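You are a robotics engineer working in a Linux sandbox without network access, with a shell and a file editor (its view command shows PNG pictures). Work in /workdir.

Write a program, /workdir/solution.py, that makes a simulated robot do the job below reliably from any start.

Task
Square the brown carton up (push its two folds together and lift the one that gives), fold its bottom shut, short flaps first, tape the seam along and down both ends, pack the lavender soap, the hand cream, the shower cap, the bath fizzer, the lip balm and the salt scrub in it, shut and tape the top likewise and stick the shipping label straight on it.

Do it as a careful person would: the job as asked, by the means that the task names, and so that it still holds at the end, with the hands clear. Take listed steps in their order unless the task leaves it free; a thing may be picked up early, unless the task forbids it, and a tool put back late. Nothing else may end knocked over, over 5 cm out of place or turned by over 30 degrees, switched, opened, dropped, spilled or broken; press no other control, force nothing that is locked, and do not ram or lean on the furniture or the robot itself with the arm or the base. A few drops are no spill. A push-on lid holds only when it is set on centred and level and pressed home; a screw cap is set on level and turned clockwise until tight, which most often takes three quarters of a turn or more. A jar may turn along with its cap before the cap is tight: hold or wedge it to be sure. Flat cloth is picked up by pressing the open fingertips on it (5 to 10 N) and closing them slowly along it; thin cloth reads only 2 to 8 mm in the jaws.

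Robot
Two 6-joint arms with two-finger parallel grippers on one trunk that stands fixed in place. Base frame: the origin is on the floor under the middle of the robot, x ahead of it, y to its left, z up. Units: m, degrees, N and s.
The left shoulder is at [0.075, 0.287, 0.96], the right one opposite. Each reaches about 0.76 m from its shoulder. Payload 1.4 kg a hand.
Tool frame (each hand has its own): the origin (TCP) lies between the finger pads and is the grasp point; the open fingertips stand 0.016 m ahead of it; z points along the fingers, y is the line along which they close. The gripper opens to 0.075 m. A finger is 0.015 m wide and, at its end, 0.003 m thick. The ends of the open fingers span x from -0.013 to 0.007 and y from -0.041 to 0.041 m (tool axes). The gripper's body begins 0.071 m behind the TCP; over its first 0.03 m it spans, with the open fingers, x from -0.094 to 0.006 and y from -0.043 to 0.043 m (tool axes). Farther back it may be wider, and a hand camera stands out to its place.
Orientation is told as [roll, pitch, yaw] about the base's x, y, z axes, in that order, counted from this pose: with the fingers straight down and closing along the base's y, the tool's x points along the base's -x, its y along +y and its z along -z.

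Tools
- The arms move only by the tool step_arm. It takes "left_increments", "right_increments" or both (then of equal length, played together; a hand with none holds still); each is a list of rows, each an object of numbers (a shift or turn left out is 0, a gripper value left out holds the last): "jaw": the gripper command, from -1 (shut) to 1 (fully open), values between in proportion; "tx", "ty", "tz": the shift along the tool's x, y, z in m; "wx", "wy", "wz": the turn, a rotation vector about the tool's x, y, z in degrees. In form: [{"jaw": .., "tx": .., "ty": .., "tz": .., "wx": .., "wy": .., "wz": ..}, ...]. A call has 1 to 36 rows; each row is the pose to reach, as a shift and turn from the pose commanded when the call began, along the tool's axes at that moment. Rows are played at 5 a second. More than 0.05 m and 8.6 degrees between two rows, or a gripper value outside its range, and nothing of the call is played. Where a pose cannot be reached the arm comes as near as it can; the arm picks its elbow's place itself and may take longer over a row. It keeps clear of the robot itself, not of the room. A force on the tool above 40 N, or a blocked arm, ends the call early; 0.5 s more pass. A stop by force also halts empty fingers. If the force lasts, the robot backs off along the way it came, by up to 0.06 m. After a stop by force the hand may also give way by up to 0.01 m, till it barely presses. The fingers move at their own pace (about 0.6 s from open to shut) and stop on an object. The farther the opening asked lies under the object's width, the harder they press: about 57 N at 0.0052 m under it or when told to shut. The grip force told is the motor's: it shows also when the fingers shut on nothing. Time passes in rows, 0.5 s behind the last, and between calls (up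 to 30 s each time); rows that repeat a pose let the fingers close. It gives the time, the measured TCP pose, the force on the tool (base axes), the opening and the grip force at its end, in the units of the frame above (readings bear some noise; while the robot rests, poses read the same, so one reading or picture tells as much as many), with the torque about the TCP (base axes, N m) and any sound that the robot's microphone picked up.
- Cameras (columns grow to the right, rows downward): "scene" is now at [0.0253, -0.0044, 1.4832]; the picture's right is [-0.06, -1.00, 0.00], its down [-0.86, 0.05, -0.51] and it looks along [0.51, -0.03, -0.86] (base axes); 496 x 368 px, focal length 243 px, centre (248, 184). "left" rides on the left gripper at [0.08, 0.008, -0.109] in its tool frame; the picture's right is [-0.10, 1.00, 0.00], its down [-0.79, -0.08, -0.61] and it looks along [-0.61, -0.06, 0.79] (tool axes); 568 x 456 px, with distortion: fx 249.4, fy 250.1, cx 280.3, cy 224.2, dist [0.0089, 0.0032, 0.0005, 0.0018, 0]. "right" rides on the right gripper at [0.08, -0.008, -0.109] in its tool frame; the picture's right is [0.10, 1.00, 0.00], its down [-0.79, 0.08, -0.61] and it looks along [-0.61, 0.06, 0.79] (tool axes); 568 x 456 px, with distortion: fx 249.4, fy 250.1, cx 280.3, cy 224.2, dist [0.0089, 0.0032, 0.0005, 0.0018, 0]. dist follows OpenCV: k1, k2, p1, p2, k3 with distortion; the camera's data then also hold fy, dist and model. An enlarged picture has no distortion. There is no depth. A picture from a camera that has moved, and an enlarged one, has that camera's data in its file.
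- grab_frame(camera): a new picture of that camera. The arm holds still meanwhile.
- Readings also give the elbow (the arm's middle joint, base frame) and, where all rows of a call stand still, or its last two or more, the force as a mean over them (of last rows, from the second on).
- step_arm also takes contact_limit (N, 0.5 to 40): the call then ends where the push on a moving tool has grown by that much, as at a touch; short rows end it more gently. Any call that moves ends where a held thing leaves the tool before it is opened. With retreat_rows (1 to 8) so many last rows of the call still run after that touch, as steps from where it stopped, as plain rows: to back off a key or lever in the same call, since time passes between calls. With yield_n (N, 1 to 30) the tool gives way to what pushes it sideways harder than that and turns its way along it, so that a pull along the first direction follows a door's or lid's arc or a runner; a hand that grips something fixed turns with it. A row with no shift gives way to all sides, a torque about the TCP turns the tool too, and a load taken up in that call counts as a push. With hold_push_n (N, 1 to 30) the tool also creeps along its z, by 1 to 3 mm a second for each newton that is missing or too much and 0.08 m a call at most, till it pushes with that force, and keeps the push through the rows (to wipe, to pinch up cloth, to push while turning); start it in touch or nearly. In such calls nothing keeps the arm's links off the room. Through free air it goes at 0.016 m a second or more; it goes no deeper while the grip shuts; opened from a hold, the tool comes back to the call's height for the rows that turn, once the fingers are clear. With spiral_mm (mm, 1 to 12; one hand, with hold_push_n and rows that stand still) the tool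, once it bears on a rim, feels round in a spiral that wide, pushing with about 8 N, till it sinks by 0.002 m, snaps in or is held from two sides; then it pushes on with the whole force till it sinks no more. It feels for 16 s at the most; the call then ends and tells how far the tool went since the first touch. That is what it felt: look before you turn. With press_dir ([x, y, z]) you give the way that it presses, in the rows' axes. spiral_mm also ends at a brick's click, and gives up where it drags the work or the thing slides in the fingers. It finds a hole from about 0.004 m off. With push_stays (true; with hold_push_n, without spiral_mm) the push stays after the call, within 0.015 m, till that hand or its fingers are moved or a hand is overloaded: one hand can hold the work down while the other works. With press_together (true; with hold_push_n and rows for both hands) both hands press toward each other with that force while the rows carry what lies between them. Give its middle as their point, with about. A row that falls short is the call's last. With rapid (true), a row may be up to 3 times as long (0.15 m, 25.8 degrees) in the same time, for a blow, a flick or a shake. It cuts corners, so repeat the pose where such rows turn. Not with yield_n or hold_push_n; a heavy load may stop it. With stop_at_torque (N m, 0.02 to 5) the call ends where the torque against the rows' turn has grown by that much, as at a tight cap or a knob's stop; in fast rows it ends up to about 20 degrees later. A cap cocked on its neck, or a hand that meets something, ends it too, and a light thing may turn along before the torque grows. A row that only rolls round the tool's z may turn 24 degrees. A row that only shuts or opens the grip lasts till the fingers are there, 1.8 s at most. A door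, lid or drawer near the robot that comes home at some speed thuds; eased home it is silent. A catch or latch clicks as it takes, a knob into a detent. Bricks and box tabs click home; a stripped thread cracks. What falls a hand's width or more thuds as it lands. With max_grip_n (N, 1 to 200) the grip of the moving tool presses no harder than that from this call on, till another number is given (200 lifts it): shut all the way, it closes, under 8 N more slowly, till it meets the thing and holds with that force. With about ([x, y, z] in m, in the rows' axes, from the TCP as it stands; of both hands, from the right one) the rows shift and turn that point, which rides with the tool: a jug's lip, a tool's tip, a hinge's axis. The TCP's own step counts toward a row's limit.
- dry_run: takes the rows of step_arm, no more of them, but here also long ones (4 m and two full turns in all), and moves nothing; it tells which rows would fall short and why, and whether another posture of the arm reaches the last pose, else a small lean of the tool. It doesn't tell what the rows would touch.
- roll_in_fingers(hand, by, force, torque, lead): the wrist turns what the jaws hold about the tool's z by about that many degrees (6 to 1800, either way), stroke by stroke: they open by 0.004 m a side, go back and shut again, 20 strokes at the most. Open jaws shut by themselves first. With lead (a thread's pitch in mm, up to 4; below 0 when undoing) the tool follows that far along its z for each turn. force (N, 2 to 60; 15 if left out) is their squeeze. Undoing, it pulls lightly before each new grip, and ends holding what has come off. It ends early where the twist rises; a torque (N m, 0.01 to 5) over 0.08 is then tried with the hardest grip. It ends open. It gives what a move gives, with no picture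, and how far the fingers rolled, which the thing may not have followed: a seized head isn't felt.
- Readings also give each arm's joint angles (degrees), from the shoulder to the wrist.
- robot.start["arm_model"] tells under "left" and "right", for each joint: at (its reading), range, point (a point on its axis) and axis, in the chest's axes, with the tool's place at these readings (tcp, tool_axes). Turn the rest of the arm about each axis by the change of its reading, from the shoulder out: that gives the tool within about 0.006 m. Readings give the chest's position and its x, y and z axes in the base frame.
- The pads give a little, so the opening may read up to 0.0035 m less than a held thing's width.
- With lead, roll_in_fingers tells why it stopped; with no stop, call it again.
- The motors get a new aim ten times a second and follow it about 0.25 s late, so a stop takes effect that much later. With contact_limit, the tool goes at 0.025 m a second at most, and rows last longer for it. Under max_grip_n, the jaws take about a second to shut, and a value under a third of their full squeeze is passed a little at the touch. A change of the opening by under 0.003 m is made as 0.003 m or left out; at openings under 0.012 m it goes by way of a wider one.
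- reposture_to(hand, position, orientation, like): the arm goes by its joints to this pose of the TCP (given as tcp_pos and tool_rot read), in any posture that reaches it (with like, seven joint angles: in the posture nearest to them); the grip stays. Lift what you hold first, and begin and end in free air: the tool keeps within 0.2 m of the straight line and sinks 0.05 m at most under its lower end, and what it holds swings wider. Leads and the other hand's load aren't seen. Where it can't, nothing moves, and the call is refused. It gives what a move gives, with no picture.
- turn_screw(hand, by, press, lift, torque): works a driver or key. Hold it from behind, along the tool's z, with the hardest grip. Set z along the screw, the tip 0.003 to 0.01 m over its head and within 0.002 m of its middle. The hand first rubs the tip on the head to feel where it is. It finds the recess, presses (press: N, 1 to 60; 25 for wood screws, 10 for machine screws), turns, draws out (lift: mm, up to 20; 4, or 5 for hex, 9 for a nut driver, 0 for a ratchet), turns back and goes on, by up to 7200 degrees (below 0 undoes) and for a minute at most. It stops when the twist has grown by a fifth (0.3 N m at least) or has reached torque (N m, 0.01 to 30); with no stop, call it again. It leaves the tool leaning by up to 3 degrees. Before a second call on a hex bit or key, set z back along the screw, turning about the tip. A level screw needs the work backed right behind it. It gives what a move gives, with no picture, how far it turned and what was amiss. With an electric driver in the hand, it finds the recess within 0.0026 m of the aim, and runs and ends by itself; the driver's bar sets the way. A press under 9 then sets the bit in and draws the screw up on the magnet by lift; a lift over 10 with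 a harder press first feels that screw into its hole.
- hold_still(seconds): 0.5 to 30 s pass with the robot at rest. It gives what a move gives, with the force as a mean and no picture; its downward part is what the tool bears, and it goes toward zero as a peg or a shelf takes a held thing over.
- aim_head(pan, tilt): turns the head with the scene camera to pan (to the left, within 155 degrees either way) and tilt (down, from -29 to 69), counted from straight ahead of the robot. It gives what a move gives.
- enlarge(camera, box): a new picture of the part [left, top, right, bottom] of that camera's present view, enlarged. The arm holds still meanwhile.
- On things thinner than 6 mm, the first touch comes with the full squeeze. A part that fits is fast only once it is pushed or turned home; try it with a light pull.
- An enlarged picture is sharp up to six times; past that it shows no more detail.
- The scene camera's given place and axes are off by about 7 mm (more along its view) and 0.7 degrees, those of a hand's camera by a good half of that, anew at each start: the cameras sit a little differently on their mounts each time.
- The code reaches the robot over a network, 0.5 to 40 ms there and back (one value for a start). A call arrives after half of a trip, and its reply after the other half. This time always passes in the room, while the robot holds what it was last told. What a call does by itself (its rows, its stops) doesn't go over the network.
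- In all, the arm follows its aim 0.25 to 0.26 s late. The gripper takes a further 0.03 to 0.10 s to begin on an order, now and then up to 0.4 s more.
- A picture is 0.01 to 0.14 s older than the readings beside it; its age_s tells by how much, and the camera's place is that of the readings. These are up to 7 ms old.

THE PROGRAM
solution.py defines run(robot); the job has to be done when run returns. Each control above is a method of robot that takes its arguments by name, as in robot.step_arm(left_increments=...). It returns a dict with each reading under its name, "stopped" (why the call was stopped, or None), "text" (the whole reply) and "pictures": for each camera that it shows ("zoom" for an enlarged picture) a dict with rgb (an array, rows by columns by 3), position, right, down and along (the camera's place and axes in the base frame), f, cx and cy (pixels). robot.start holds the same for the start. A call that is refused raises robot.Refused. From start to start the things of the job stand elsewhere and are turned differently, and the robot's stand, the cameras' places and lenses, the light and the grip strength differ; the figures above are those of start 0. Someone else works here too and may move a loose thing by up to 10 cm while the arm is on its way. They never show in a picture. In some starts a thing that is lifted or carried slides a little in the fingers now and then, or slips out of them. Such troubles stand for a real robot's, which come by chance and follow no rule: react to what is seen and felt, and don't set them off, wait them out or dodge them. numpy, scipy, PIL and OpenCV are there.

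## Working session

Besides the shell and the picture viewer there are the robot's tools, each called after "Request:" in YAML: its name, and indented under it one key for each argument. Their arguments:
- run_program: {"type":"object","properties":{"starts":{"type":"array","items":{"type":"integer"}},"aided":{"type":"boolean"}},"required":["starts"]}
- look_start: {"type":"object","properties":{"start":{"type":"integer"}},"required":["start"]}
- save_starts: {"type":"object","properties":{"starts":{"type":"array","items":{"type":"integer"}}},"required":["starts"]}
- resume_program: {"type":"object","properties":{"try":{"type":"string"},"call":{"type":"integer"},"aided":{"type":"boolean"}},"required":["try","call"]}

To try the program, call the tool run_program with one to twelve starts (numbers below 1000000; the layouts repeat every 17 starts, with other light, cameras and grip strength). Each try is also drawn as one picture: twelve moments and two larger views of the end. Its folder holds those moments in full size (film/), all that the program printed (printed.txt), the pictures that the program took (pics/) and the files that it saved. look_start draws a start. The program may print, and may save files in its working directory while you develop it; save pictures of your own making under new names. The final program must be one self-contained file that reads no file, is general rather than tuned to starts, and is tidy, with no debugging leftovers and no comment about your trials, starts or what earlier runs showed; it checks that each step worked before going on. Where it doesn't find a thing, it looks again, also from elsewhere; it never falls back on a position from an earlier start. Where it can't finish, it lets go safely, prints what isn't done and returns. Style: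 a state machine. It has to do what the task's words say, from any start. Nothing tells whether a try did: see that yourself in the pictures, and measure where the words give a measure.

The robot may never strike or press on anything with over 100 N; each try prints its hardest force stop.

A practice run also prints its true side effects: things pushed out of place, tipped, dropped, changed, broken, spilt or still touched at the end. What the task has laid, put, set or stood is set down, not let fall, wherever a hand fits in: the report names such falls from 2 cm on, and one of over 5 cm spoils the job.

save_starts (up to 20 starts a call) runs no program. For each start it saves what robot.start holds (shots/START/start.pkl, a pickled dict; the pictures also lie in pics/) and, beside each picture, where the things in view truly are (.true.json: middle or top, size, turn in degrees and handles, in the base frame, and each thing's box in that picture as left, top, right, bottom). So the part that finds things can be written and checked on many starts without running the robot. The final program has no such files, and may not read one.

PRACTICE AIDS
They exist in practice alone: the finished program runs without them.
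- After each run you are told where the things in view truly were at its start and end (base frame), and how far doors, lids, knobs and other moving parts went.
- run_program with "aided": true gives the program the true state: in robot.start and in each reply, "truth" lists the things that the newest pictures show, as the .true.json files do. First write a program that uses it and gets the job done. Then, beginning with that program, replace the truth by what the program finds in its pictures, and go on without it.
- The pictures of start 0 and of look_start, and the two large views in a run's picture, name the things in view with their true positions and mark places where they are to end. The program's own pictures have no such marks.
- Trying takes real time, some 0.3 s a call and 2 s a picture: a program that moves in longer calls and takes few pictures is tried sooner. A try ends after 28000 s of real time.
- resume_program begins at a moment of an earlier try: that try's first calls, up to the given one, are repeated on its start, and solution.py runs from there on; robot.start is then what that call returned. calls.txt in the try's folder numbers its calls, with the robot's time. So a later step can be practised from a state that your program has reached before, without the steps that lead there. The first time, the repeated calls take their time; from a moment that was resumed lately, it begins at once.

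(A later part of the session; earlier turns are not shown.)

```bash
cd /workdir/src; cat i_square.py j_flaps.py
```

```text
# ---------------------------------------------------- squaring the carton up

# The angle between the walls, the push on the folds, and how much of the sideways shift has been made.
SQUARING = ((2, 26, 0), (5, 26, 0), (9, 23, 0), (15, 17, 0), (25, 12, 0), (40, 8.5, 0), (55, 6, 0), (70, 5, 0), (85, 4.5, 0),
            (88, 4.5, 0.33), (92, 4.5, 0.67), (100, 3.5, 1))
FORK = 0.045


def corner(angle):
    """The fold that gives, in the frame of the lying carton."""
    return V(0, -HALF[0] - 2 * HALF[1] * cos(angle), CARD + 2 * HALF[1] * sin(angle))


def outline(angle):
    """Points round the ends and the middle of the lying carton."""
    ring = np.array([HALF[0] * Y, -HALF[0] * Y, corner(angle), corner(angle) + 2 * HALF[0] * Y])
    ring = np.concatenate([np.linspace(a, b, 7, endpoint=False) for a, b in zip(ring, np.roll(ring, 1, 0))])
    return np.concatenate([ring + X * x for x in (-WALL / 2 - FLAP, 0, WALL / 2 + FLAP)])


def on_fold(h, angle, lean=0, pitch=0):
    """A shut tool on its fold: the left one low at the fold that stays, the right one just under the one that rises."""
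    if h == 'left':
        up = np.interp(angle, (55, 70, 85, 92), (0, 0.002, 0.012, 0.015))
        return tip([0, HALF[0] + 0.4 * up, 0.0015 + up], leaning(np.interp(angle, (70, 100), (-35, -44)), pitch))
    under = spin(0, -12) @ V(0, np.interp(angle, (0, 60), (0.002, 0.006)), np.interp(angle, (10, 50), (0.005, 0.012)))
    return tip(corner(angle) - under, leaning(5 + lean * np.interp(angle, (40, 90), (0, 1)), pitch))


def fork(angle, pitch=0):
    """The right tool astride the raised fold, with a finger on the top wall and one on the side wall."""
    steep = max(angle, 68)
    along = FORK * cos(22) - CARD / sin(steep) + (FORK * sin(22) - CARD) * cos(steep) / sin(steep)
    return tip(corner(angle) + V(0, along, CARD), leaning(22, pitch), FORK / 2)


def flap_edge(shape, x, flap):
    """A frame in the middle of a flap's free edge, with x into the flap and z out of its outer face."""
    return shape.frames(x[None])[0, 4 + flap] @ pose(FLAP * Z, np.column_stack([-Z, Y, X]))


def on_flap(h, spot, side, flip, depth=0.022, slope=0):
    """A tool round a flap's edge, in the edge's frame: at a spot along it, turned inward by side, and sloping down."""
    return pose([0, -SIDE[h] * spot, 0.008 * slope / 42], spin(1, slope)) @ tip(depth * X, spin(2, -SIDE[h] * side) @ axes(X, x=flip * Y))


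def squaring_cost(g, rows):
    """For rows of x, y, heading of the flat carton and of its later shift to the right: how much room the squaring lacks."""
    F, shut = flat(*rows.T[:3]), hand_balls(0)
    later = F @ flat(0, -np.maximum(rows[:, 3], 0), 0, 0)
    pushes = [('left', [shifted(on_fold('left', 2, 0, pitch), 0.018 * Y) for pitch in (0, 10)], shut),
              ('right', [shifted(on_fold('right', 2), -0.018 * Y)], shut), ('right', [on_fold('right', 70, 25, 10)], shut)]
    grips = [('right', [fork(135, 10)], hand_balls(FORK)),
             ('right', [pose(corner(78) + V(-WALL / 2 - FLAP, HALF[0], 0)) @ on_flap('right', -0.02, side, -1, -0.02, 48) for side in (10, 30)], hand_balls(0.056))]
    rising = np.concatenate([outline(angle) for angle in (2, 45, 90)])
    return (crowding(g, g.carton, F, rising, pushes, 0.025) + crowding(g, g.carton, later, np.r_[outline(110), outline(135)], grips, 0.025)
            + (rows[:, 3] / 0.25) ** 2)


def best_shift(g):
    """The shift that suits the flat carton where it lies, and the cost."""
    rows = np.array([[*g.carton.x[:3], shift] for shift in np.linspace(0, 0.15, 11)])
    costs = squaring_cost(g, rows)
    return rows[costs.argmin(), 3], costs.min()


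def squaring_place(g):
    here = np.r_[g.carton.x[:3], 0.05]
    return cheapest(lambda rows: squaring_cost(g, rows) + (((rows - here) / (0.25, 0.25, 70, 9)) ** 2).sum(1), here, (0.04, 0.04, 12, 0.04))


def slide_flat(g, goal):
    """Both hands press on the flat carton and slide it."""
    way, paths = [blend(g.carton.frame, goal, s) for s in np.linspace(0, 1, 5)], {}
    keys = [(y, about_z, lean) for y in (0, 0.05) for about_z in (-20, 0, 20, 40, 60) for lean in (10, 20, 30, 40)]
    for h, spot in zip(HANDS, (V(0, 0.08, 0.008), V(0, -0.15, 0.012))):
        options = [[F @ tip(spot - y * Y, spin(2, SIDE[h] * about_z) @ leaning(-SIDE[h] * lean, 8)) for F in way] for y, about_z, lean in keys]
        options = [[shifted(P[0], 0.035 * Z)] + P for P in options]
        above, *paths[h] = options[choose(g, h, options, cost=V(*[y + abs(about_z) / 400 + abs(25 - lean) / 150 for y, about_z, lean in keys]))]
        g.travel(h, above, width=0)
    g.confirm(g.carton, slack=0.015)
    g.follow({h: [shifted(P[0], up * Z) for up in (0.015, 0.005)] for h, P in paths.items()}, v=0.05)
    g.push = dict.fromkeys(HANDS, -9 * Z)
    g.follow({h: [P[0]] * 2 for h, P in paths.items()}, v=0.03)
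    g.show('pressed', F=way[0])  # dev
    g.drag = {h: 3 * unit(P[-1][:3, 3] - P[0][:3, 3] + 1e-6) for h, P in paths.items()}
    g.carton.expect(frame=goal)
    g.follow({h: P[1:] for h, P in paths.items()}, v=0.06, w=15, most=4)
    g.show('slid', F=goal)  # dev
    g.relax(*HANDS)
    g.move({h: shifted(g.aim[h], 0.04 * Z) for h in HANDS}, v=0.06)


def push_folds(g, shift):
    """The hands push the two folds together while the right one lifts its fold, till the walls are past square."""
    C, paths, out = g.carton.frame, {}, {}
    keys = [(lean, pitch) for lean in (0, 12, 25, 35) for pitch in (0, 5, 10)]
    for h in HANDS:
        options = [[C @ shifted(on_fold(h, angle, *key), -share * shift * Y) for angle, _, share in SQUARING] for key in keys]
        paths[h], out[h] = options[choose(g, h, options, cost=V(*[lean / 150 + pitch / 80 for lean, pitch in keys]))], SIDE[h] * C[:3, 1]
        g.travel(h, shifted(paths[h][0], 0.018 * out[h] + 0.04 * Z), width=0)
    moved = g.confirm(g.carton)
    paths = {h: [moved @ T for T in P] for h, P in paths.items()}
    g.follow({h: [shifted(P[0], 0.018 * out[h] + up * Z) for up in (0.02, 0.008)] for h, P in paths.items()}, v=0.06)
    for h in HANDS:
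        g.touch(h, -0.021 * Z, 4.5, 0.0035)
        table = tip_of(g.tcp(h))[2] - TABLE
        g.show('table', [h], F=C)  # dev
        if abs(table) > 0.009:
            raise Trouble('the table is not felt beside the fold')
        paths[h] = [shifted(T, table * Z) for T in paths[h]]
    g.move({h: shifted(P[0], 0.016 * out[h] + 0.006 * Z) for h, P in paths.items()}, v=0.05)
    g.follow({h: [shifted(P[0], off * out[h]) for off in (0.015, 0.011, 0.007)] for h, P in paths.items()}, v=0.05, most=4)
    g.move({h: shifted(P[0], -0.002 * out[h]) for h, P in paths.items()}, v=0.03, rest=1)
    g.show('in', F=C)  # dev
    for k, (angle, force, _) in enumerate(SQUARING):
        g.push = {'left': -force * (out['left'] + 0.25 * Z), 'right': -force * out['right'] - angle / 30 * Z}
        g.move({h: P[k] for h, P in paths.items()}, v=0.06, rest=int(angle < 20))
        g.show(angle, F=C)  # dev
        if angle in (2, 15, 55, 100): g.snap(at(C, [0, -0.03, 0.06]), 2)  # dev
        stuck = angle == 40 and np.linalg.norm(tip_of(g.tcp('left')) - tip_of(g.tcp('right'))) > 0.366
        if stuck:
            g.move({'right': paths['right'][0]}, v=0.06)
            break
    else:
        g.carton.expect(frame=C @ pose(-shift * Y), angle=43)
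    g.push = {h: np.zeros(3) for h in HANDS}
    if not stuck:
        g.move({'right': [shifted(T, shift * out['right']) for T in paths['right'][8:4:-1]]}, v=0.08)
    g.move({h: shifted(g.aim[h], 0.02 * out[h] + 0.01 * Z) for h in HANDS}, v=0.06)
    g.move({h: shifted(g.aim[h], 0.02 * out[h] + 0.04 * Z) for h in HANDS}, v=0.1)


def overbend(g):
    """The right hand bends the half open carton as far as it goes, so that it springs back to nearly square."""
    C, start = g.carton.frame, g.carton.angle
    left, angles = C[:3, 1], (start, *np.linspace(start + 8, 104, 5), 112, 120, 128, 135)
    options = [[C @ fork(angle, pitch) for angle in (*angles, 90, 80, 72)] for pitch in (0, 6, 12, 20)]
    path = options[choose(g, 'right', options, width=FORK, cost=V(0, 0.05, 0.1, 0.4))]
    options = [[C @ tip([0, HALF[0] + y, z], leaning(-42, pitch)) for y, z in ((0.025, 0.03), (0.015, 0.008), (0.005, 0.008), (0.03, 0.03), (0.06, 0.09), (0.12, 0.14))]
               for pitch in (-10, 0, 10)]
    stop = options[choose(g, 'left', options, cost=V(0.1, 0, 0.1))]
    g.travel('left', stop[0], width=0)
    g.travel('right', shifted(path[0], 0.03 * Z - 0.015 * left), width=FORK)
    g.follow({'left': stop[1], 'right': shifted(path[0], 0.004 * Z - 0.012 * left)}, v=0.06)
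    g.move({'left': stop[2], 'right': path[0]}, v=0.05)
    for angle, T in zip(angles[1:], path[1:]):
        g.push['right'] = 3.5 * (angle < 105) * left - np.interp(angle, (70, 100), (1, 7)) * Z
        g.move({'right': T}, v=0.07, rest=int(angle in (104, 135)))
        if angle in (104, 135): g.show(angle, F=C); g.snap(at(C, [0, -0.03, 0.06]), 2)  # dev
        if angle == 104:
            g.move({'left': stop[3:]}, v=0.12)
    g.carton.expect(angle=77)
    g.push['right'] = -2 * Z
    g.move({'right': path[8:4:-1]}, v=0.06)
    g.push['right'] = np.zeros(3)
    g.move({'right': [shifted(T, 0.004 * k * Z) for k, T in enumerate(path[-3:])] + [shifted(path[-1], 0.05 * Z - 0.06 * left)]}, v=0.07)


def stand_up(g, h, way, S):
    """A hand pinches the near flap of the lying carton's top wall, and stands the carton on its far end, at S."""
    carton, blocks = g.carton, g.boxes(g.carton)
    start = flap_edge(carton.shape, carton.x, RIGHT if way == STANDING else 4 + NEAR)
    body = at(inv(start), carton.shape.points(carton.x[None])[0][0, ::9])
    goal = np.r_[spot_of(S), carton.x[3:] if way == STANDING else SHUT_BELOW]
    end = flap_edge(CARTON[way], goal, RIGHT if way == STANDING else FAR)

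    def lifted(E):
        P = at(E, body)
        ups = TABLE + np.arange(0.025, 0.11, 0.01) - P[:, 2].min()
        return shifted(E, Z * ups[np.argmax(np.minimum(clearance(P + ups[:, None, None] * Z, np.zeros(len(P)), blocks), 0.015))])

    ways = {slope: [lifted(blend(start @ pose(R=spin(1, slope)), end, s)) for s in np.linspace(0, 1, 7)] + [end] for slope in (26, 34, 42, 50, 57)}
    keys = [(spot, side, slope, flip) for spot in (-0.04, -0.02, 0, 0.02) for side in range(-10, 41, 10) for slope in ways for flip in (1, -1)]
    options = [[start @ on_flap(h, spot, side, flip, depth, slope) for depth in (-0.02, 0.022)] + [E @ on_flap(h, spot, side, flip) for E in ways[slope]]
               for spot, side, slope, flip in keys]
    cost = V(*[3 * abs(spot + 0.01) + abs(side - 10) / 150 + abs(slope - 38) / 60 for spot, side, slope, _ in keys])
    best = choose(g, h, options, width=0.066, other=g.body(OTHER[h]), cost=cost)
    path, slope = options[best], keys[best][2]
    log('   stand', keys[best])  # dev
    g.travel(h, path[0], width=0.056 + 0.015 * (slope > 42))
    g.confirm(carton)
    g.follow({h: path[:2]})
    for width, ahead, up in ((0.04, 0.001, 0.006), (0.025, 0.004, 0.017), (0, 0.008, 0.033)):
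        g.move({h: shifted(path[1], slope / 42 * (ahead * start[:3, 0] + up * Z))}, v=0.03, rest=2, width={h: width})
    g.show('pinched', [h]); g.snap(start[:3, 3], 2)  # dev
    if not 0.0015 < g.width(h) < 0.007:
        raise Trouble('the flap is not between the fingers')
    g.load[h] = Load(mass=0.09)
    carton.expect(way, S)
    g.move({h: path[2:-1]}, v=0.11, w=35)
    g.follow({h: [shifted(path[-1], up * Z) for up in (0.028, 0.022)]}, v=0.05)
    g.touch(h, -0.03 * Z, 5, 0.005)
    g.show('stood', [h]); g.snap(end[:3, 3], 2)  # dev
    g.load[h] = EMPTY
    release(g, h)


# ------------------------------------------------------- folding the flaps

def off_flap(g, h, T):
    """The pose over a flap from which the open fingers can go round it to T."""
    ends = [shifted(about(T, tip_of(T), T[:3, 1], deg), Z * 0.04) for deg in range(-30, 31, 5)]
    return ends[choose(g, h, [[blend(T, E, 0.5), E] for E in ends], width=0.035, other=g.body(OTHER[h]), cost=np.abs(np.linspace(-0.3, 0.3, 13)))]


def pinch(g, h, which, slide, keep_clear):
    """Takes hold of a standing long flap, in a way that still suits after a slide of the carton."""
    F = flap_frame(g.carton.squared(which), g.carton.rim, which, 0)
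    keys = [(x, slope, flip) for x in np.arange(-0.085, 0.04, 0.015) for slope in range(-50, 51, 5) for flip in (90, -90)]
    holds = np.array([F @ tip([CARD / 2, x, FLAP - 0.025], spin(0, slope) @ spin(2, flip) @ DOWN) for x, slope, flip in keys])
    cost = 2 * lack(ik(h, holds)[1], 12) + V(*[(x / 0.25) ** 2 + (slope / 120) ** 2 for x, slope, _ in keys])
    best = choose(g, h, (slide @ holds)[:, None], width=0.01, other=keep_clear, cost=cost)
    log('   pinch', keys[best])  # dev
    above = off_flap(g, h, holds[best])
    g.travel(h, above, width=0.035)
    moved = g.confirm(g.carton, slack=0.012)
    g.follow({h: [moved @ above, moved @ holds[best]]}, v=0.05)
    g.grip(h, 0)
    g.show('pinch', [h])  # dev
    if not 0.0015 < g.width(h) < 0.007:
        raise Trouble('the flap is not between the fingers')
    g.relax(h)
    g.push[h] = -3 * Z


def release(g, h):
    """Lets go of a pinched flap and draws the fingers off it."""
    g.relax(h)
    g.grip(h, 0.035)
    g.move({h: off_flap(g, h, g.aim[h])}, v=0.08)


SHORT = {-22: 0, -12: 0, -3: 1, 5: 4, 13: 5, 22: 5, 32: 5, 45: 4, 60: 3, 75: 3, 90: 3, 105: 3, 119: 3, 131: 3}   # a short flap's angles and forces


def short_path(g, h, which, S, other=None):
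    """Tool poses and openings with which the fingertips bend a short flap well past square, and poses for the way back.

    While nothing else keeps the carton square, the tips start apart: they turn the skewed end wall square
    before the flap's corners can catch on the long flaps."""
    carton, steps = g.carton, V(*SHORT)
    rim, opposite = carton.rim, min(carton.flaps[(which + 2) % 4], 62)
    steps[0] -= max(0, 90 - carton.angle)
    widths = 0.032 * (steps < 50) * (carton.way == STANDING and opposite < 45)
    frames = [flap_frame(S, rim, which, a) for a in steps]
    points = [at(F, [0.005, np.interp(a, (65, 110), (-0.038, 0)), np.interp(a, (75, 105), (0.057, 0.054))]) for a, F in zip(steps, frames)]
    holder = [] if other else [block(S @ flat(0, 0, 90 * which, 0), (-0.11, -0.3, rim + 0.1), (0.02, -0.03, rim + 0.35))]
    scenes = [carton_blocks(S, rim, np.roll((max(a, -10) + (20 if a < 50 else 5), 0, opposite, 0), which)) + holder for a in steps]

    def off_face(k, R):
        y = R[:, :, 1] @ frames[max(k, 2)][:3, :3]
        return (widths[k] > 0) * ((y[:, 0] / 0.2) ** 2 + (np.maximum(np.abs(y[:, 2]) - 0.35, 0) / 0.1) ** 2)

    path = trace(g, h, points, scenes, other, widths, off_face)
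    for k in np.flatnonzero(widths):
        y, n = path[k][:3, 1], frames[max(k, 2)][:3, 0]
        path[k] = about(path[k], points[k], np.cross(n, y), np.degrees(np.arcsin(y @ n)))
    return path, widths, [shifted(T, (points[-1] - p) * (1, 1, 0)) for T, p in zip(path[11:5:-1], points[11:5:-1])]


def crease_short(g, which, goal):
    """One hand holds a long flap, and by it slides the carton to the goal; the other bends a short flap so far that it stays half shut."""
    carton, (h, holder, wall) = g.carton, ('left', 'right', RIGHT) if which == FAR else ('right', 'left', LEFT)
    slide = goal @ inv(carton.squared(wall))
    pinch(g, holder, wall, slide, swept(h, short_path(g, h, which, goal)[0][1::2], hand_balls(0.02)))
    if np.any(gap(goal, carton.squared(wall)) > (0.015, 5)):
        g.push[holder] = np.zeros(3)
        g.follow({holder: [blend(pose(), slide, s) @ g.aim[holder] for s in (0.25, 0.5, 0.75, 1, 1)]}, v=0.05, w=20, most=5)
        g.relax(holder)
        g.push[holder] = -3 * Z
        carton.expect(frame=slide @ carton.frame)
        g.look(carton)
    S = carton.squared(wall)
    path, widths, back = short_path(g, h, which, S, g.body(holder))
    check(h, path[:8], width=widths[0], other=g.body(holder))  # dev
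    g.travel(h, path[0], width=widths[0])
    g.settle(h)
    carton.expect(frame=S, angle=90 if carton.way == UPRIGHT else 88, flaps={which: 67})
    for k, (deg, force) in list(enumerate(SHORT.items()))[1:]:
        if widths[k] < widths[k - 1]:
            g.grip(h, 0)
        g.drag[h] = -force * flap_frame(S, carton.rim, which, deg)[:3, 0]
        g.follow({h: path[k]}, hold=[holder], most=6)
        if deg in (13, 45, 60, 75, 105, 131): g.show(deg, F=S)  # dev
        if deg in (32, 131): g.snap(at(S, Z * carton.rim))  # dev
        if np.linalg.norm(g.error(h)) > 0.022:
            g.relax(*HANDS)
            g.move({h: path[k - 1::-1]}, v=0.08)
            raise Trouble('the flap is caught')
    g.relax(*HANDS)
    g.move({h: back}, v=0.1)
    g.stand_back(h)
    release(g, holder)


def bar(S, rim, up=0.0, lean=8, y=0.022):
    """The left tool with the slanting edge of its shut fingers lying along the seam."""
    R = S[:3, :3] @ spin(0, -lean) @ axes([cos(50), 0, -sin(50)], x=Z)
    return tip(at(S, [0.058, y, rim + up]), R)


NOTCH = V(-0.03, 0, -0.016)   # on the slanting edge of the shut fingers
SWING = {8: 18, 16: 18, 24: 15, 33: 11, 42: 8, 52: 6, 64: 5, 75: 5, 86: 5}   # a long flap's angles, and the force at each


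def edge_path(S, rim, which, x, start, azimuth, lean):
    """Tool poses that come down on a long flap's edge with the fingers' slanting edge and swing it shut."""
    R, path = spin(2, azimuth) @ spin(0, lean) @ axes([-cos(48), 0, -sin(48)], x=Z), []
    for a in (start, *SWING):
        edge = at(flap_frame(S, rim, which, a), [CARD / 2, x if which == RIGHT else -x, FLAP + 0.001])
        path.append(pose(edge, flap_frame(S, rim, which, max(-10, a - 80))[:3, :3] @ R) @ pose(-NOTCH))
    return [shifted(path[0], 0.035 * Z), shifted(path[0], 0.008 * Z)] + path


def plan_edge(g, h, which, places, other, angles):
    S, rim, start = g.carton.frame, g.carton.rim, np.clip(g.carton.flaps[which], -10, 5)
    keys = [(x, az, lean) for x in places for az in range(-60, 61, 5) for lean in range(-30, 31, 10)]
    options = [edge_path(S, rim, which, x, start, az, lean) for x, az, lean in keys]
    cost = V(*[(az / 150) ** 2 + (lean / 80) ** 2 for _, az, lean in keys])
    return options[choose(g, h, [P[:9] for P in options], [carton_blocks(S, rim, angles)], other=other, cost=cost)]


def crease_long(g, h, path, midway=lambda: None):
    """Bends a long flap flat and lets it come back. The force is steep, so that the light carton neither slides nor tips."""
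    g.follow({h: path[1]}, v=0.06)
    g.settle(h)
    for T, (deg, force) in zip(path[2:], [(0, 12), *SWING.items()]):
        g.push[h] = -force * Z
        g.move({h: T}, v=0.05)
        if deg == 52:
            midway()
        if deg in (24, 52, 86): g.show(deg, F=g.carton.frame)  # dev
        if deg in (52, 86): g.snap(tip_of(T))  # dev
    g.push[h] = np.zeros(3)
    g.move({h: path[-2:5:-1] + [shifted(path[6], Z * up) for up in (0.01, 0.04)]}, v=0.06)


def face_arc(S, rim, which, x, start, reach=0.054):
    """The way of a fingertip that presses a creased long flap flat."""
    along = x if which == RIGHT else -x
    return np.array([at(flap_frame(S, rim, which, a), [0.006, along, reach]) for a in np.linspace(start - 16, 90, 7)])


def crease_first_long(g):
    """The left fingers hold both short flaps down till the right long flap is over them."""
    S, rim = g.carton.frame, g.carton.rim
    path = plan_edge(g, 'right', RIGHT, (0.05, 0.065, 0.08), swept('left', [bar(S, rim, up) for up in (-0.008, 0.01)], hand_balls(0)), [None] * 4)
    g.travel('right', path[0], width=0)
    g.travel('left', bar(S, rim, 0.05, 10, 0.015), width=0)
    g.follow({'left': [bar(S, rim, 0.03, 8, 0.018), bar(S, rim, 0.01), bar(S, rim, -0.008)]}, v=0.05)
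    g.show('bar', F=S); g.snap(at(S, Z * rim))  # dev
    g.carton.expect(flaps={FAR: 80, NEAR: 80, RIGHT: 32})

    def leave():
        options = [[shifted(bar(S, rim, up, 8 + lean * up / 0.12, 0.022 + y * (up / 0.12) ** 2), -back * up * S[:3, 0]) for up in (0.01, 0.04, 0.08, 0.12)]
                   for lean in (10, 20, 30, 40) for y in (0.02, 0.04, 0.06) for back in (0, 0.25, 0.5)]
        g.move({'left': options[choose(g, 'left', options, [carton_blocks(S, rim, (None, 0, None, 52))], other=g.body('right'))]}, v=0.08)
        g.stand_back('left')

    crease_long(g, 'right', path, leave)


def crease_second_long(g):
    path = plan_edge(g, 'left', LEFT, (-0.04, 0, 0.04), g.body('right'), [None, None, None, g.carton.flaps[RIGHT]])
    g.travel('left', path[0], width=0)
    g.carton.expect(flaps={LEFT: 42})
    crease_long(g, 'left', path)


def shut_long(g, keep_clear):
    """Presses both long flaps flat and leaves the right hand on them, with a finger on each."""
    S, rim, start = g.carton.frame, g.carton.rim, np.clip(g.carton.flaps, 25, 60)
    turns = [S[:3, :3] @ spin(2, across) @ spin(1, lean) @ DOWN for across in range(30, 51, 5) for lean in range(-60, -29, 5)]
    widths, arc = [0.042 / abs(R[:, 1] @ S[:3, 1]) for R in turns], face_arc(S, rim, RIGHT, 0.08, start[RIGHT]) + 0.004 * Z
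    options = [[tip(p + R[:, 1] * np.sign(R[:, 1] @ S[:3, 1]) * (width + 0.003) / 2, R) for p in arc] for R, width in zip(turns, widths)]
    best = choose(g, 'right', options, [[block(S, (-0.115, -0.08, 0), (0.115, 0.08, rim))]], 0.06, keep_clear,
                  V(*[R[2, 2] / 3 for R in turns]))
    scenes = [carton_blocks(S, rim, (None, a + 8, None, start[RIGHT])) for a in np.linspace(start[LEFT], 90, 7)]
    paths = {'right': options[best]}
    paths['left'] = trace(g, 'left', face_arc(S, rim, LEFT, -0.05, start[LEFT]), scenes, swept('right', options[best][-1:], hand_balls(widths[best])))
    for h, which, width, force in (('left', LEFT, 0, 9), ('right', RIGHT, widths[best], 15)):
        g.travel(h, paths[h][0], width=width)
        g.settle(h)
        g.move({h: paths[h][1:]}, v=0.05)
        g.push[h] = -force * Z
        g.follow({h: paths[h][-1:] * 2})
        g.carton.x[4 + which] = 90
        g.show('shut', F=S); g.snap(at(S, Z * rim))  # dev
    g.relax('left')
    g.carton.x[4:8] = 90
    g.back_off('left')
    g.follow({'right': paths['right'][-1:] * 2})
```

```bash
cd /workdir/src; cat l_flip.py m_pack.py dev_rig.py fake.py x3.py mk.sh all.sh
```

```text
# -------------------------------------------------- turning the carton over

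SQUEEZE, OFF = 13, 0.022     # with what force the hands hold it, and from how far they close in


def body_frame(S, pitch):
    """The middle of the walls of a carton with a shut bottom: it stands on its open flaps at pitch 0 and on its end wall at 90."""
    corners = np.array([[x, 0, z] for x in (-HALF[0] - CARD, HALF[0] + CARD) for z in (-WALL / 2 - FLAP, WALL / 2 + CARD)])
    return S @ pose(-Z * (corners @ spin(1, pitch).T)[:, 2].min(), spin(1, pitch))


def body_block(B):
    return block(B, (-0.114, -0.079, -0.126), (0.114, 0.079, 0.054))


def clasps(g, h, start, goal, tilt, steps):
    """The way of the carton's middle from start to goal, the merit of a hand's best grip for it, and that grip's tool poses.

    Both open fingertips are on a long wall. They grip only where they stand nearly square on it: the left ones do so
    for tipping, and the right ones are a pivot."""
    shares = np.linspace(0, 1, steps)
    way = np.array([shifted(body_frame(blend(start, goal, s), tilt * s), 0.012 * Z * (tilt > 0)) for s in shares])
    leans = (-12, 12) if tilt and h == 'left' else (-30, -22, -12, 12, 22, 35, 50)
    roll, a, b = np.array([(roll, a, b) for roll in range(0, 360, 10) for a in leans for b in leans if a * b > 0]).T[..., None]
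    R = spin(1, roll) @ axes(-SIDE[h] * Y, x=Z) @ spin(1, a + (b - a) * shares)
    T = way @ pose(V(0 if tilt else -0.045, SIDE[h] * (HALF[1] + CARD), -0.005) - R @ TIP - 0.007 * np.sign(a)[..., None] * R[..., 0], R)
    ends = T[:, [0, -1]].copy()
    ends[..., :3, 3] += SIDE[h] * OFF * way[[0, -1], :3, 1]
    cost = np.abs(np.diff(ik(h, T)[0], axis=1)).max((1, 2)) * steps / 1000 + np.abs(T[:, 0, 2, 1]) * (tilt == 0) / 2
    merit = merits(g, h, np.concatenate([T, ends], 1), [[body_block(B)] for B in (*way, way[0], way[-1])], 0.05, cost=cost)
    log('   clasp', h, brief(spot_of(goal)), tilt, merit.max().round(2), *[round(v[merit.argmax()] * k) for v, k in zip(g.spared, (1, 1000))]) if steps > 3 else 0  # dev
    return way, merit.max(), T[merit.argmax()]


def tipping_place(g):
    """Where the hands can best tip the carton onto its end wall."""
    rows = np.array([(x, y, yaw) for x in (0.36, 0.39, 0.42, 0.45) for y in (-0.02, 0.015, 0.05, 0.085, 0.12) for yaw in (2, 11)])
    body = Solid((-0.13, -0.08, 0), (0.115, 0.08, 0.075), step=0.025).points
    costs = crowding(g, g.carton, flat(*rows.T), body, []) + (((rows - (0.41, 0.02, 11)) / (0.15, 0.25, 40)) ** 2).sum(1)
    return max(((min(clasps(g, h, flat(*rows[k]), flat(*rows[k]), 90, 3)[1] for h in HANDS) - costs[k], k, flat(*rows[k])) for k in np.argsort(costs)[:12]))[2]


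def carry(g, goal, tilt):
    """Both hands take the standing carton by its long walls, and slide it to the goal or tip it onto its far end wall there."""
    grips = {}
    for h in HANDS:
        way, _, grips[h] = clasps(g, h, g.carton.frame, goal, tilt, 10 if tilt else 4)
        if tilt:
            grips[h] = [shifted(grips[h][0], -0.012 * Z), *grips[h], shifted(grips[h][-1], -0.012 * Z)]
    way = [way[0], *way, way[-1]] if tilt else way

    def press(k, off, force, v):
        for h in HANDS:
            g.push[h] = -SIDE[h] * force * way[k][:3, 1]
        g.move({h: shifted(grips[h][k], way[k][:3, 1] * SIDE[h] * off) for h in HANDS}, v=v, w=15)
        g.show(k, F=way[k])  # dev
        return (g.force('right') - g.force('left')) @ way[k][:3, 1] / 2

    for h in HANDS:
        g.travel(h, shifted(grips[h][0], way[0][:3, 1] * SIDE[h] * OFF), width=0.05)
    g.confirm(g.carton)
    g.carton.expect(g.carton.way + (tilt > 0), goal)
    g.follow({h: [shifted(grips[h][0], way[0][:3, 1] * SIDE[h] * off) for off in (0.013, 0.005)] for h in HANDS}, v=0.05)
    depth = next((d for d in (0, 0.004, 0.008, 0.012) if press(0, -d, SQUEEZE, 0.025) > 0.75 * SQUEEZE), None)
    held = depth is not None
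    for k in range(1, len(way)):
        held = held and press(k, -depth, SQUEEZE, 0.05) > 0.4 * SQUEEZE
        if k in (1, 6): g.snap(way[k][:3, 3], 2)  # dev
    g.relax(*HANDS)
    g.move({h: shifted(g.aim[h], way[-1][:3, 1] * SIDE[h] * OFF) for h in HANDS}, v=0.04)
    if not held:
        raise Trouble('the carton has slipped from between the hands')


# ----------------------------------------------------------------- packing

PAD = V(0, 0, 0.008)


def packing_place(g):
    """Where the right hand can best reach into the upright carton."""
    near, O = V(0.37, 0, 30), pose()
    body = Solid((-0.115, -0.08, 0), (0.115, 0.08, 0.075), step=0.025).points
    tools = [('right', [tip([0.02, -0.028, z], leaning(-10, pitch))], hand_balls(0)) for z, pitch in ((0.06, 5), (0.06, 5), (0.15, 12))]
    tools += [('left', [tip([0.11, 0.02, RIM + FLAP + 0.02], leaning(-30))], hand_balls(0))]

    def cost(rows):
        return crowding(g, g.carton, flat(*rows.T), body, tools, 0.025, 0.03) + (((rows - near) / (0.2, 0.2, 50)) ** 2).sum(1)

    return flat(*cheapest(cost, near, (0.035, 0.035, 10))[0])


def way_in(g, P, good):
    """Tool poses from over the upright carton to a little above the pose P inside it."""
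    S = g.carton.frame
    walls = [block(S @ flat(0, 0, 90 * k, 0), (HALF[k % 2], -0.09 - 0.03 * (k % 2), 0), (HALF[k % 2] + 0.02, 0.09 + 0.03 * (k % 2), RIM + FLAP)) for k in range(4)]
    low = 0.042 - good.slot[2] / 2
    ups, shares = np.linspace(RIM + FLAP + 0.012 - good.slot[2], low + 0.012, 4), (1, 0.6, 0.2, 0)
    keys = [(more, back) for more in range(0, 41, 5) for back in (-0.02, 0, 0.02, 0.04)]
    options = [[shifted(about(P, P[:3, 3], S[:3, 1], -more * s), S[:3, :3] @ V(-back * s, -good.slot[1] / 2, up)) for up, s in zip(ups, shares)]
               for more, back in keys]
    hand = np.r_[hand_balls(good.size[1]), g.load['right'].balls]
    best = choose(g, 'right', options, [walls], hand=hand, cost=V(*[more / 200 + abs(back) for more, back in keys]))
    log('   way', keys[best], ik('right', np.array(options[best] + [P]))[1].round())  # dev
    return options[best] + [shifted(P, low * Z)]


def pick(g, good):
    """The right hand takes a good; gives the pose that this has in the tool's frame."""
    wide, top = good.size[1], good.size[2] / 2
    keys = [(360 * k / good.ways, lean, good.pitch + more) for k in range(good.ways) for lean in (-16, -8, 0, 8, 16) for more in range(-16, 33, 8)]
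    grasps = [pose(spin(2, way) @ V(good.ahead, 0, top - 0.01), spin(2, way) @ leaning(lean, pitch)) @ pose(-PAD) for way, lean, pitch in keys]
    cost = V(*[(lean / 25) ** 2 + ((pitch - good.pitch) / 35) ** 2 for _, lean, pitch in keys])
    opening = min(0.075, wide + 0.022)
    best = choose(g, 'right', [[shifted(good.frame @ T, Z * up) for up in (0, 0.06)] for T in grasps], width=opening, cost=cost, but=good)
    log(good.name, keys[best])  # dev
    g.travel('right', shifted(good.frame @ grasps[best], 0.06 * Z), width=opening)
    g.confirm(good, 'right', 0.02)
    T, held = good.frame @ grasps[best], inv(pose([good.ahead, 0, top - 0.01], leaning(0, keys[best][2])) @ pose(-PAD))
    g.follow({'right': shifted(T, 0.028 * Z)}, v=0.08)
    g.follow({'right': T}, v=0.06)
    g.settle('right', near=0.002)
    g.grip('right', 0, rows=7, max_grip_n=12)
    g.show('grip', ['right'], F=good.frame)  # dev
    if abs(g.width('right') - wide) > 0.008:
        raise Trouble(f'the {good.name} is not between the fingers')
    g.take('right', good, Load(np.c_[at(held, good.corners), np.full(8, 0.005)], 0.06), T)
    g.move({'right': shifted(T, 0.06 * Z)}, v=0.08)
    return held


def pack(g, good):
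    """The right hand takes a good and sets it down in the carton."""
    held = pick(g, good)
    g.look(g.carton)
    S, R = g.carton.frame, leaning(10 * np.sign(good.slot[1]), good.pitch)
    spot = good.slot + Z * FLOOR - R @ held[:3, 3]
    spot[2] = good.slot[2] + FLOOR - (at(held, good.corners) @ R.T)[:, 2].min()
    P = S @ pose(spot, R)
    way = way_in(g, P, good)
    g.travel('right', way[0])
    g.confirm(g.carton)
    g.follow({'right': way[:-1]}, v=0.1)
    g.follow({'right': way[-1]}, v=0.06)
    g.settle('right')
    g.show('over', ['right'], F=S)  # dev
    g.move({'right': shifted(P, 0.016 * Z)}, v=0.05)
    g.touch('right', -0.015 * Z, 4, 0.005)
    g.show('down', ['right'], F=S); g.snap(at(S, Z * .1))  # dev
    g.load['right'] = EMPTY
    g.goods.remove(good)
    g.grip('right', good.size[1] + 0.007, max_grip_n=200)
    g.move({'right': [shifted(g.aim['right'], 0.025 * Z)] + way[:0:-1]}, v=0.08)
    g.move({'right': way[0]})


import pickle, os, time, sys, glob
np.set_printoptions(precision=4, suppress=True, linewidth=170)
def log(*a):
    with open('log.txt', 'a') as f: print(*a, file=f)
def each(run, name):
    with open(f'/workdir/runs/{run}/{name}.pkl', 'rb') as f:
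        while True:
            try: yield pickle.load(f)
            except EOFError: return
def cam_pose(pic): return pose(pic['position'], np.column_stack([pic['right'], pic['down'], pic['along']]))
def mm(p): return (np.asarray(p) * 1000).round().astype(int)
def true_carton(T, way):
    T = {t['name'][13:]: t for t in T if t['name'].startswith('brown carton')}
    def now(n, d=0): return T[n]['now'] if n in T else d
    th = now('left wall', now('right wall', 180 - now('back wall', 90))); c = T.get('')
    if way == SIDEWAYS: return None
    order = {STANDING: 'left front right back', UPRIGHT: 'right front left back', LYING: 'left back right front'}[way].split()
    ends = ('top', 'bottom') if way == UPRIGHT else ('bottom', 'top')
    fl = [now(f'{n} {e} flap', np.nan) for e in ends for n in order]
    if way == LYING: return V(*c['centre'][:2], c['yaw'] + 90, th, *fl) if c else None
    if way == UPRIGHT and 'inside' in T: return V(*T['inside']['top'][:2], wrap(T['inside']['yaw'] - 30, 180) + 30, 90, *fl)
    if not c: return None
    R = turn(Z, c['yaw'] + 180 * (way == STANDING)); return V(*(V(*c['centre'][:2]) + (R @ V(-0.075 * cos(th), -0.075 * sin(th) - 0.00175, 0))[:2]), wrap(c['yaw'] + 180 * (way == STANDING)), th, *fl)
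def truths(T):
    out = {}
    if 'red tape gun' in T: t = T['red tape gun']; out['tape gun'] = spot_of(flat(*t['centre'][:2], t['yaw']) @ pose([0.1393, -0.05, 0]))
    if 'shipping label' in T: t = T['shipping label']; out['label feeder'] = V(*t['centre'][:2], t['yaw'] + 90)
    if 'gift tray' in T: t = T['gift tray']; out['tray'] = V(*t['centre'][:2], t['yaw'])
    if 'carton leaflet' in T: t = T['carton leaflet']; out['leaflet'] = spot_of(flat(*t['centre'][:2], t['yaw'] + 90) @ pose([-.0965, 0, 0]))
    for good in GOODS:
        if good[0] in T: t = T[good[0]]; out[good[0]] = V(*t['centre'][:2], t['yaw'])
    return out
def brief(x): return ' '.join(f'{v:.0f}' for v in (*x[:2] * 1000, *x[2:8]))
class Dev(Bench):
    strict, snaps, stop_at = True, True, ()
    def __init__(self, robot):
        self.n = 0; self.fresh = []; super().__init__(robot)
    def call(self, name, **kw):
        r = super().call(name, **kw); self.n += 1
        if 'truth' in r and r['pictures']: self.fresh = r['truth']
        if name == 'step_arm':
            extra = [l for l in r['text'].split('\n') if not l.startswith(('t:', 'stops so far', 'left_', 'right_', 'chest', 'head', 'left joints', 'right joints'))]
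            if extra: log('   call', self.n, '|', ' / '.join(extra).replace("the force on the tool changed by as much as was asked; the commanded pose now lies on the row's line, as far along as the tool got", 'CONTACT')[:300])
        return r
    def everything(self): return [self.carton, self.gun, self.feeder, self.tray, self.leaflet]
    def enter(self, job, state):
        log(f'== {state} call {self.n} t {self.last.get("t", 0):.0f} cpu {time.process_time():.0f}')
        d = {k: getattr(self, k) for k in ('bias', 'push', 'drag', 'sent', 'aim', 'n', 'edge')}
        d.update(stamp=stamp(self.last), state=state, SHIFT=SHIFT, ZERO=ZERO, mount=self.eyes.mount, whole={k: v for k, v in self.eyes.whole.__dict__.items() if k not in ('nearest', 'tints')}, way=self.carton.way, taped=self.carton.taped,
                 x={t.name: t.x for t in self.everything() + self.goods}, things=[t.name for t in self.things], job={k: v for k, v in job.__dict__.items() if k != 'g'})
        with open('states.pkl', 'ab') as f: pickle.dump(d, f)
        if state in self.stop_at: raise SystemExit
    def restore(self, job, d):
        self.__dict__.update({k: d[k] for k in ('bias', 'push', 'drag', 'sent', 'aim', 'n', 'edge')}); SHIFT.update(d['SHIFT']); ZERO.update(d['ZERO'])
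        self.eyes.mount = d['mount']; self.eyes.whole = View.__new__(View); self.eyes.whole.__dict__.update(d['whole']); self.carton.shape = CARTON[d['way']]; self.carton.taped = d.get('taped', set())
        self.goods = [t for t in self.goods if t.name in d['x']]
        for t in self.everything() + self.goods: t.x = d['x'][t.name]
        self.things = [t for t in self.everything() + self.goods if t.name in d['things']]; job.__dict__.update(d['job'])
    def report(self, thing, fits, views):
        ev, mean, count, shape, x = max(fits, key=lambda f: f[0])
        true = true_carton(self.fresh, CARTON.index(shape)) if thing is self.carton else truths({t['name']: t for t in self.fresh}).get(thing.name)
        log(f'      [{self.n}] see {thing.name}: {brief(x)} r{mean:.2f} n{count}', *[f'({f[0]:.0f})' for f in fits if len(fits) > 1], '' if true is None else '| true ' + brief(true))
        with open('fits.pkl', 'ab') as f: pickle.dump((self.n, thing.name, CARTON.index(shape) if thing is self.carton else None, thing.x, x, true, [(v.T, v.f, v.c, v.arms, cv2.imencode('.png', v.rgb)[1]) for v in views]), f)
    def show(self, tag='', hands=HANDS, F=None):
        out = []
        for h in hands:
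            T = self.tcp(h); R = np.eye(3) if F is None else F[:3, :3].T; p = at(T, self.load[h].point); p = p if F is None else at(inv(F), p)
            out.append(f"{h[0]} {mm(p)} e{mm(-R @ self.error(h))} {gap(T, self.aim[h])[1]:.0f}d F{(R @ self.force(h)).round().astype(int)} w{self.width(h) * 1000:.0f}")
        log(f'[{self.n}] {tag}', ' | '.join(out))
    def snap(self, p, times=2.5):
        if not self.snaps: return
        u, v = self.eyes.whole.pixel(p); H, W = self.eyes.whole.rgb.shape[:2]; a, b = W / times / 2, H / times / 2
        u = np.clip(u, a, W - a); v = np.clip(v, b, H - b)
        self.call('enlarge', camera='scene', box=[int(u - a), int(v - b), int(u + a), int(v + b)])
        true = true_carton(self.fresh, self.carton.way); log(f'      [{self.n}] snap', '' if true is None else brief(true))
def check(h, Ts, blocks=(), width=0.0, other=None, tag=''):
    Q, room = ik(h, np.array(Ts))
    log('   check', tag, h, 'room', room.round(), 'apart', mm(clearance(*balls(h, Q, hand_balls(width)), [], other)) if other is not None else '')
def resumed(robot):
    """The saved state that fits robot.start, if this is a resumed try."""
    if robot.start['t'] < 1: return None
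    for f in sorted(glob.glob('/workdir/runs/*/states.pkl'))[::-1]:
        for d in each(f.split('/')[-2], 'states'):
            if 'stamp' in d and np.allclose(d['stamp'], stamp(robot.start), atol=2e-4): return d
    raise RuntimeError('no state')
def stamp(r): return np.r_[r['left_tcp_pos'], r['right_tcp_pos']]
def run(robot):
    d = resumed(robot)
    if d: Eyes.__init__ = lambda self, g: setattr(self, 'g', g)
    g = Dev(robot); job = Job(g)
    if d: g.restore(job, d)
    try: trial(g, job)
    except SystemExit: pass
exec(open('/workdir/src/lib.py').read())
LAY = pickle.load(open('/workdir/dev/lay2.pkl', 'rb'))
import re
LINES = {}
for f_ in sorted(glob.glob('/workdir/src/[a-z]_*.py'))[::-1]:
    ls = open(f_).read().split('\n')
    for n_ in re.findall(r'def (\w+)', '\n'.join(ls)): LINES[n_] = lambda n, ls=ls: ls[n - 1].strip()[2:42] if n <= len(ls) else ''
class FakeRobot:
    class Refused(Exception): pass
    start = {'t': 0}
class Fake(Dev):
    snaps = False
    def __init__(self, k, verbose=False):
        self.w = dict.fromkeys(HANDS, .075); self.P = dict(PARK); self.notes = []; self.state = ''; self.k = k; self.t = 0
        Eyes.__init__ = lambda s, g: None; Dev.__init__(self, FakeRobot); self.sent = dict(PARK); self.aim = dict(PARK)
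        L = LAY[k]; self.carton.x[:3] = L['carton'][:3]
        for t, n in ((self.gun, 'gun'), (self.feeder, 'feeder'), (self.tray, 'tray'), (self.leaflet, 'leaflet')): t.x = V(*L[n][:3])
        G = pickle.load(open('/workdir/dev/goods.pkl', 'rb'))[k]
        for t in self.goods: t.x = V(*G[t.name])
        self.things = self.everything() + self.goods; self.edge = V(np.clip(L['leaflet'][0] - .58, .19, .27), at(self.gun.frame, ROLL)[1] + .075)
    def read(self, h): return self.P[h]
    def tcp(self, h): return self.P[h]
    def joints(self, h): return ik(h, self.P[h])[0]
    def command(self, h, T): return T
    def learn(self, *a): pass
    def width(self, h): return self.w[h]
    def force(self, h): return self.push[h]
    def look(self, thing, hand=None, hidden=False): thing.before = []
    def enter(self, job, state):
        self.flush(); self.state = state + ('^' if self.carton.way == UPRIGHT else ''); self.worst = {}; log('==', self.state, brief(self.carton.x))
        if state in self.stop_at: raise SystemExit
    def flush(self):
        if self.state:
            bad = [f'{k} {v[0]:.0f}@{v[1]}' for k, v in self.worst.items() if v[0] < {'room': 3, 'clear': 4, 'apart': 15}[k.split()[1]]]
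            if bad: self.notes.append(f'{self.state}: ' + ', '.join(bad))
    def show(self, *a, **k): pass
    def touch(self, h, way, force=3, step=0): self.P[h] = self.aim[h] = self.sent[h] = shifted(self.aim[h], Z * max(way[2] * .75, TABLE - tip_of(self.aim[h])[2]))
    def send(self, rows, width, options):
        f = sys._getframe(1)
        while f.f_code.co_name in ('send', 'move', '<genexpr>', 'follow', 'swing', 'grip', 'settle', 'roll', 'hover', 'press'): f = f.f_back
        where = f'{f.f_code.co_name}:{f.f_back.f_code.co_name}' if f.f_code.co_name == 'travel' else f.f_code.co_name
        for h in width:
            self.w[h] = width[h] or {'pinch': .0035, 'stand_up': .0035, 'take_gun': .018, 'pick': self.goods and self.goods[0].size[1]}.get(where, 0)
        self.t += .5 + .2 * len(next(iter(rows.values())))
        for h, R in rows.items(): self.P[h] = self.sent[h] = self.aim[h] = R[-1][0]
        for h, R in rows.items():
            Q, room = ik(h, np.array([T for T, _ in R])); b = balls(h, Q, np.r_[hand_balls(self.w[h]), self.load[h].balls])
            but = [self.carton] + {'take_gun': [self.gun], 'put_back': [self.gun], 'pick': self.goods[:1] + [self.tray], 'peel_label': [self.feeder]}.get(where, [])
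            vals = [('room', room.min(), ''), ('apart', 1000 * clearance(*b, [], self.body(OTHER[h])).min() if len(rows) == 1 else 1000 * clearance(b[0][-1:], b[1], [], self.body(OTHER[h])).min(), '')]
            vals += [('clear', 1000 * clearance(*b, t.blocks()).min(), '/' + t.name) for t in self.things if t not in but] + [('clear', 1000 * clearance(*b, FIXED[:3]).min(), '/robot')]
            for n, v, tag in vals: self.worst[h[0] + ' ' + n] = min(self.worst.get(h[0] + ' ' + n, (99, '')), (v, where + tag + ' «' + LINES.get(f.f_code.co_name, lambda n: '')(f.f_lineno) + '»'))
        self.heard += 'snap'
def tape_holds(g): return True
def dry(k, verbose=False, stop=()):
    global log
    log = print if verbose else lambda *a: LOG.append(' '.join(map(str, a))); LOG.clear()
    g = Fake(k); g.stop_at = stop; job = Job(g); job.done |= {'calibrate', 'survey'}; t0 = time.time()
    try: job.run()
    except SystemExit: pass
    g.flush(); places = [l for l in LOG if l.startswith(('== square', '== overbend', '== far_flap', '== pack', 'TROUBLE'))]
    print(f'--- {k} robot {g.t:.0f}s cpu {time.time() - t0:.0f}s', *dict.fromkeys(' '.join(l.split()[1:5]) if l[0] == '=' else l for l in places), sep=' | ')
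    for n in dict.fromkeys(g.notes): print('   ', n)
    return g
LOG = []
if __name__ == '__main__':
    for k in sys.argv[1].split(','): dry(int(k), 'v' in sys.argv[2:], sys.argv[2:])
def trial(g, job):
    g.strict = False; job.TRIES = 2
    job.run()
#!/bin/bash
cd /workdir/src; cat [a-z]_*.py dev_rig.py "$@" > /workdir/solution.py; python3 -c "import ast;ast.parse(open('/workdir/solution.py').read())"
#!/bin/bash
cd /workdir/src; export OMP_NUM_THREADS=1 OPENBLAS_NUM_THREADS=1
(timeout 570 python3 fake.py ${1:-0,1,2,3,4,5,6,7} $3 > /tmp/a.txt 2>&1 &  timeout 570 python3 fake.py ${2:-8,9,10,11,12,13,14,15,16} $3 > /tmp/b.txt 2>&1; wait); cat /tmp/a.txt /tmp/b.txt | grep -v -E 'job is done|^Trouble' | sed -e 's/«[^»]*»//g' -e 's/ robot [0-9]*s cpu [0-9]*s//' | cut -c1-200
```

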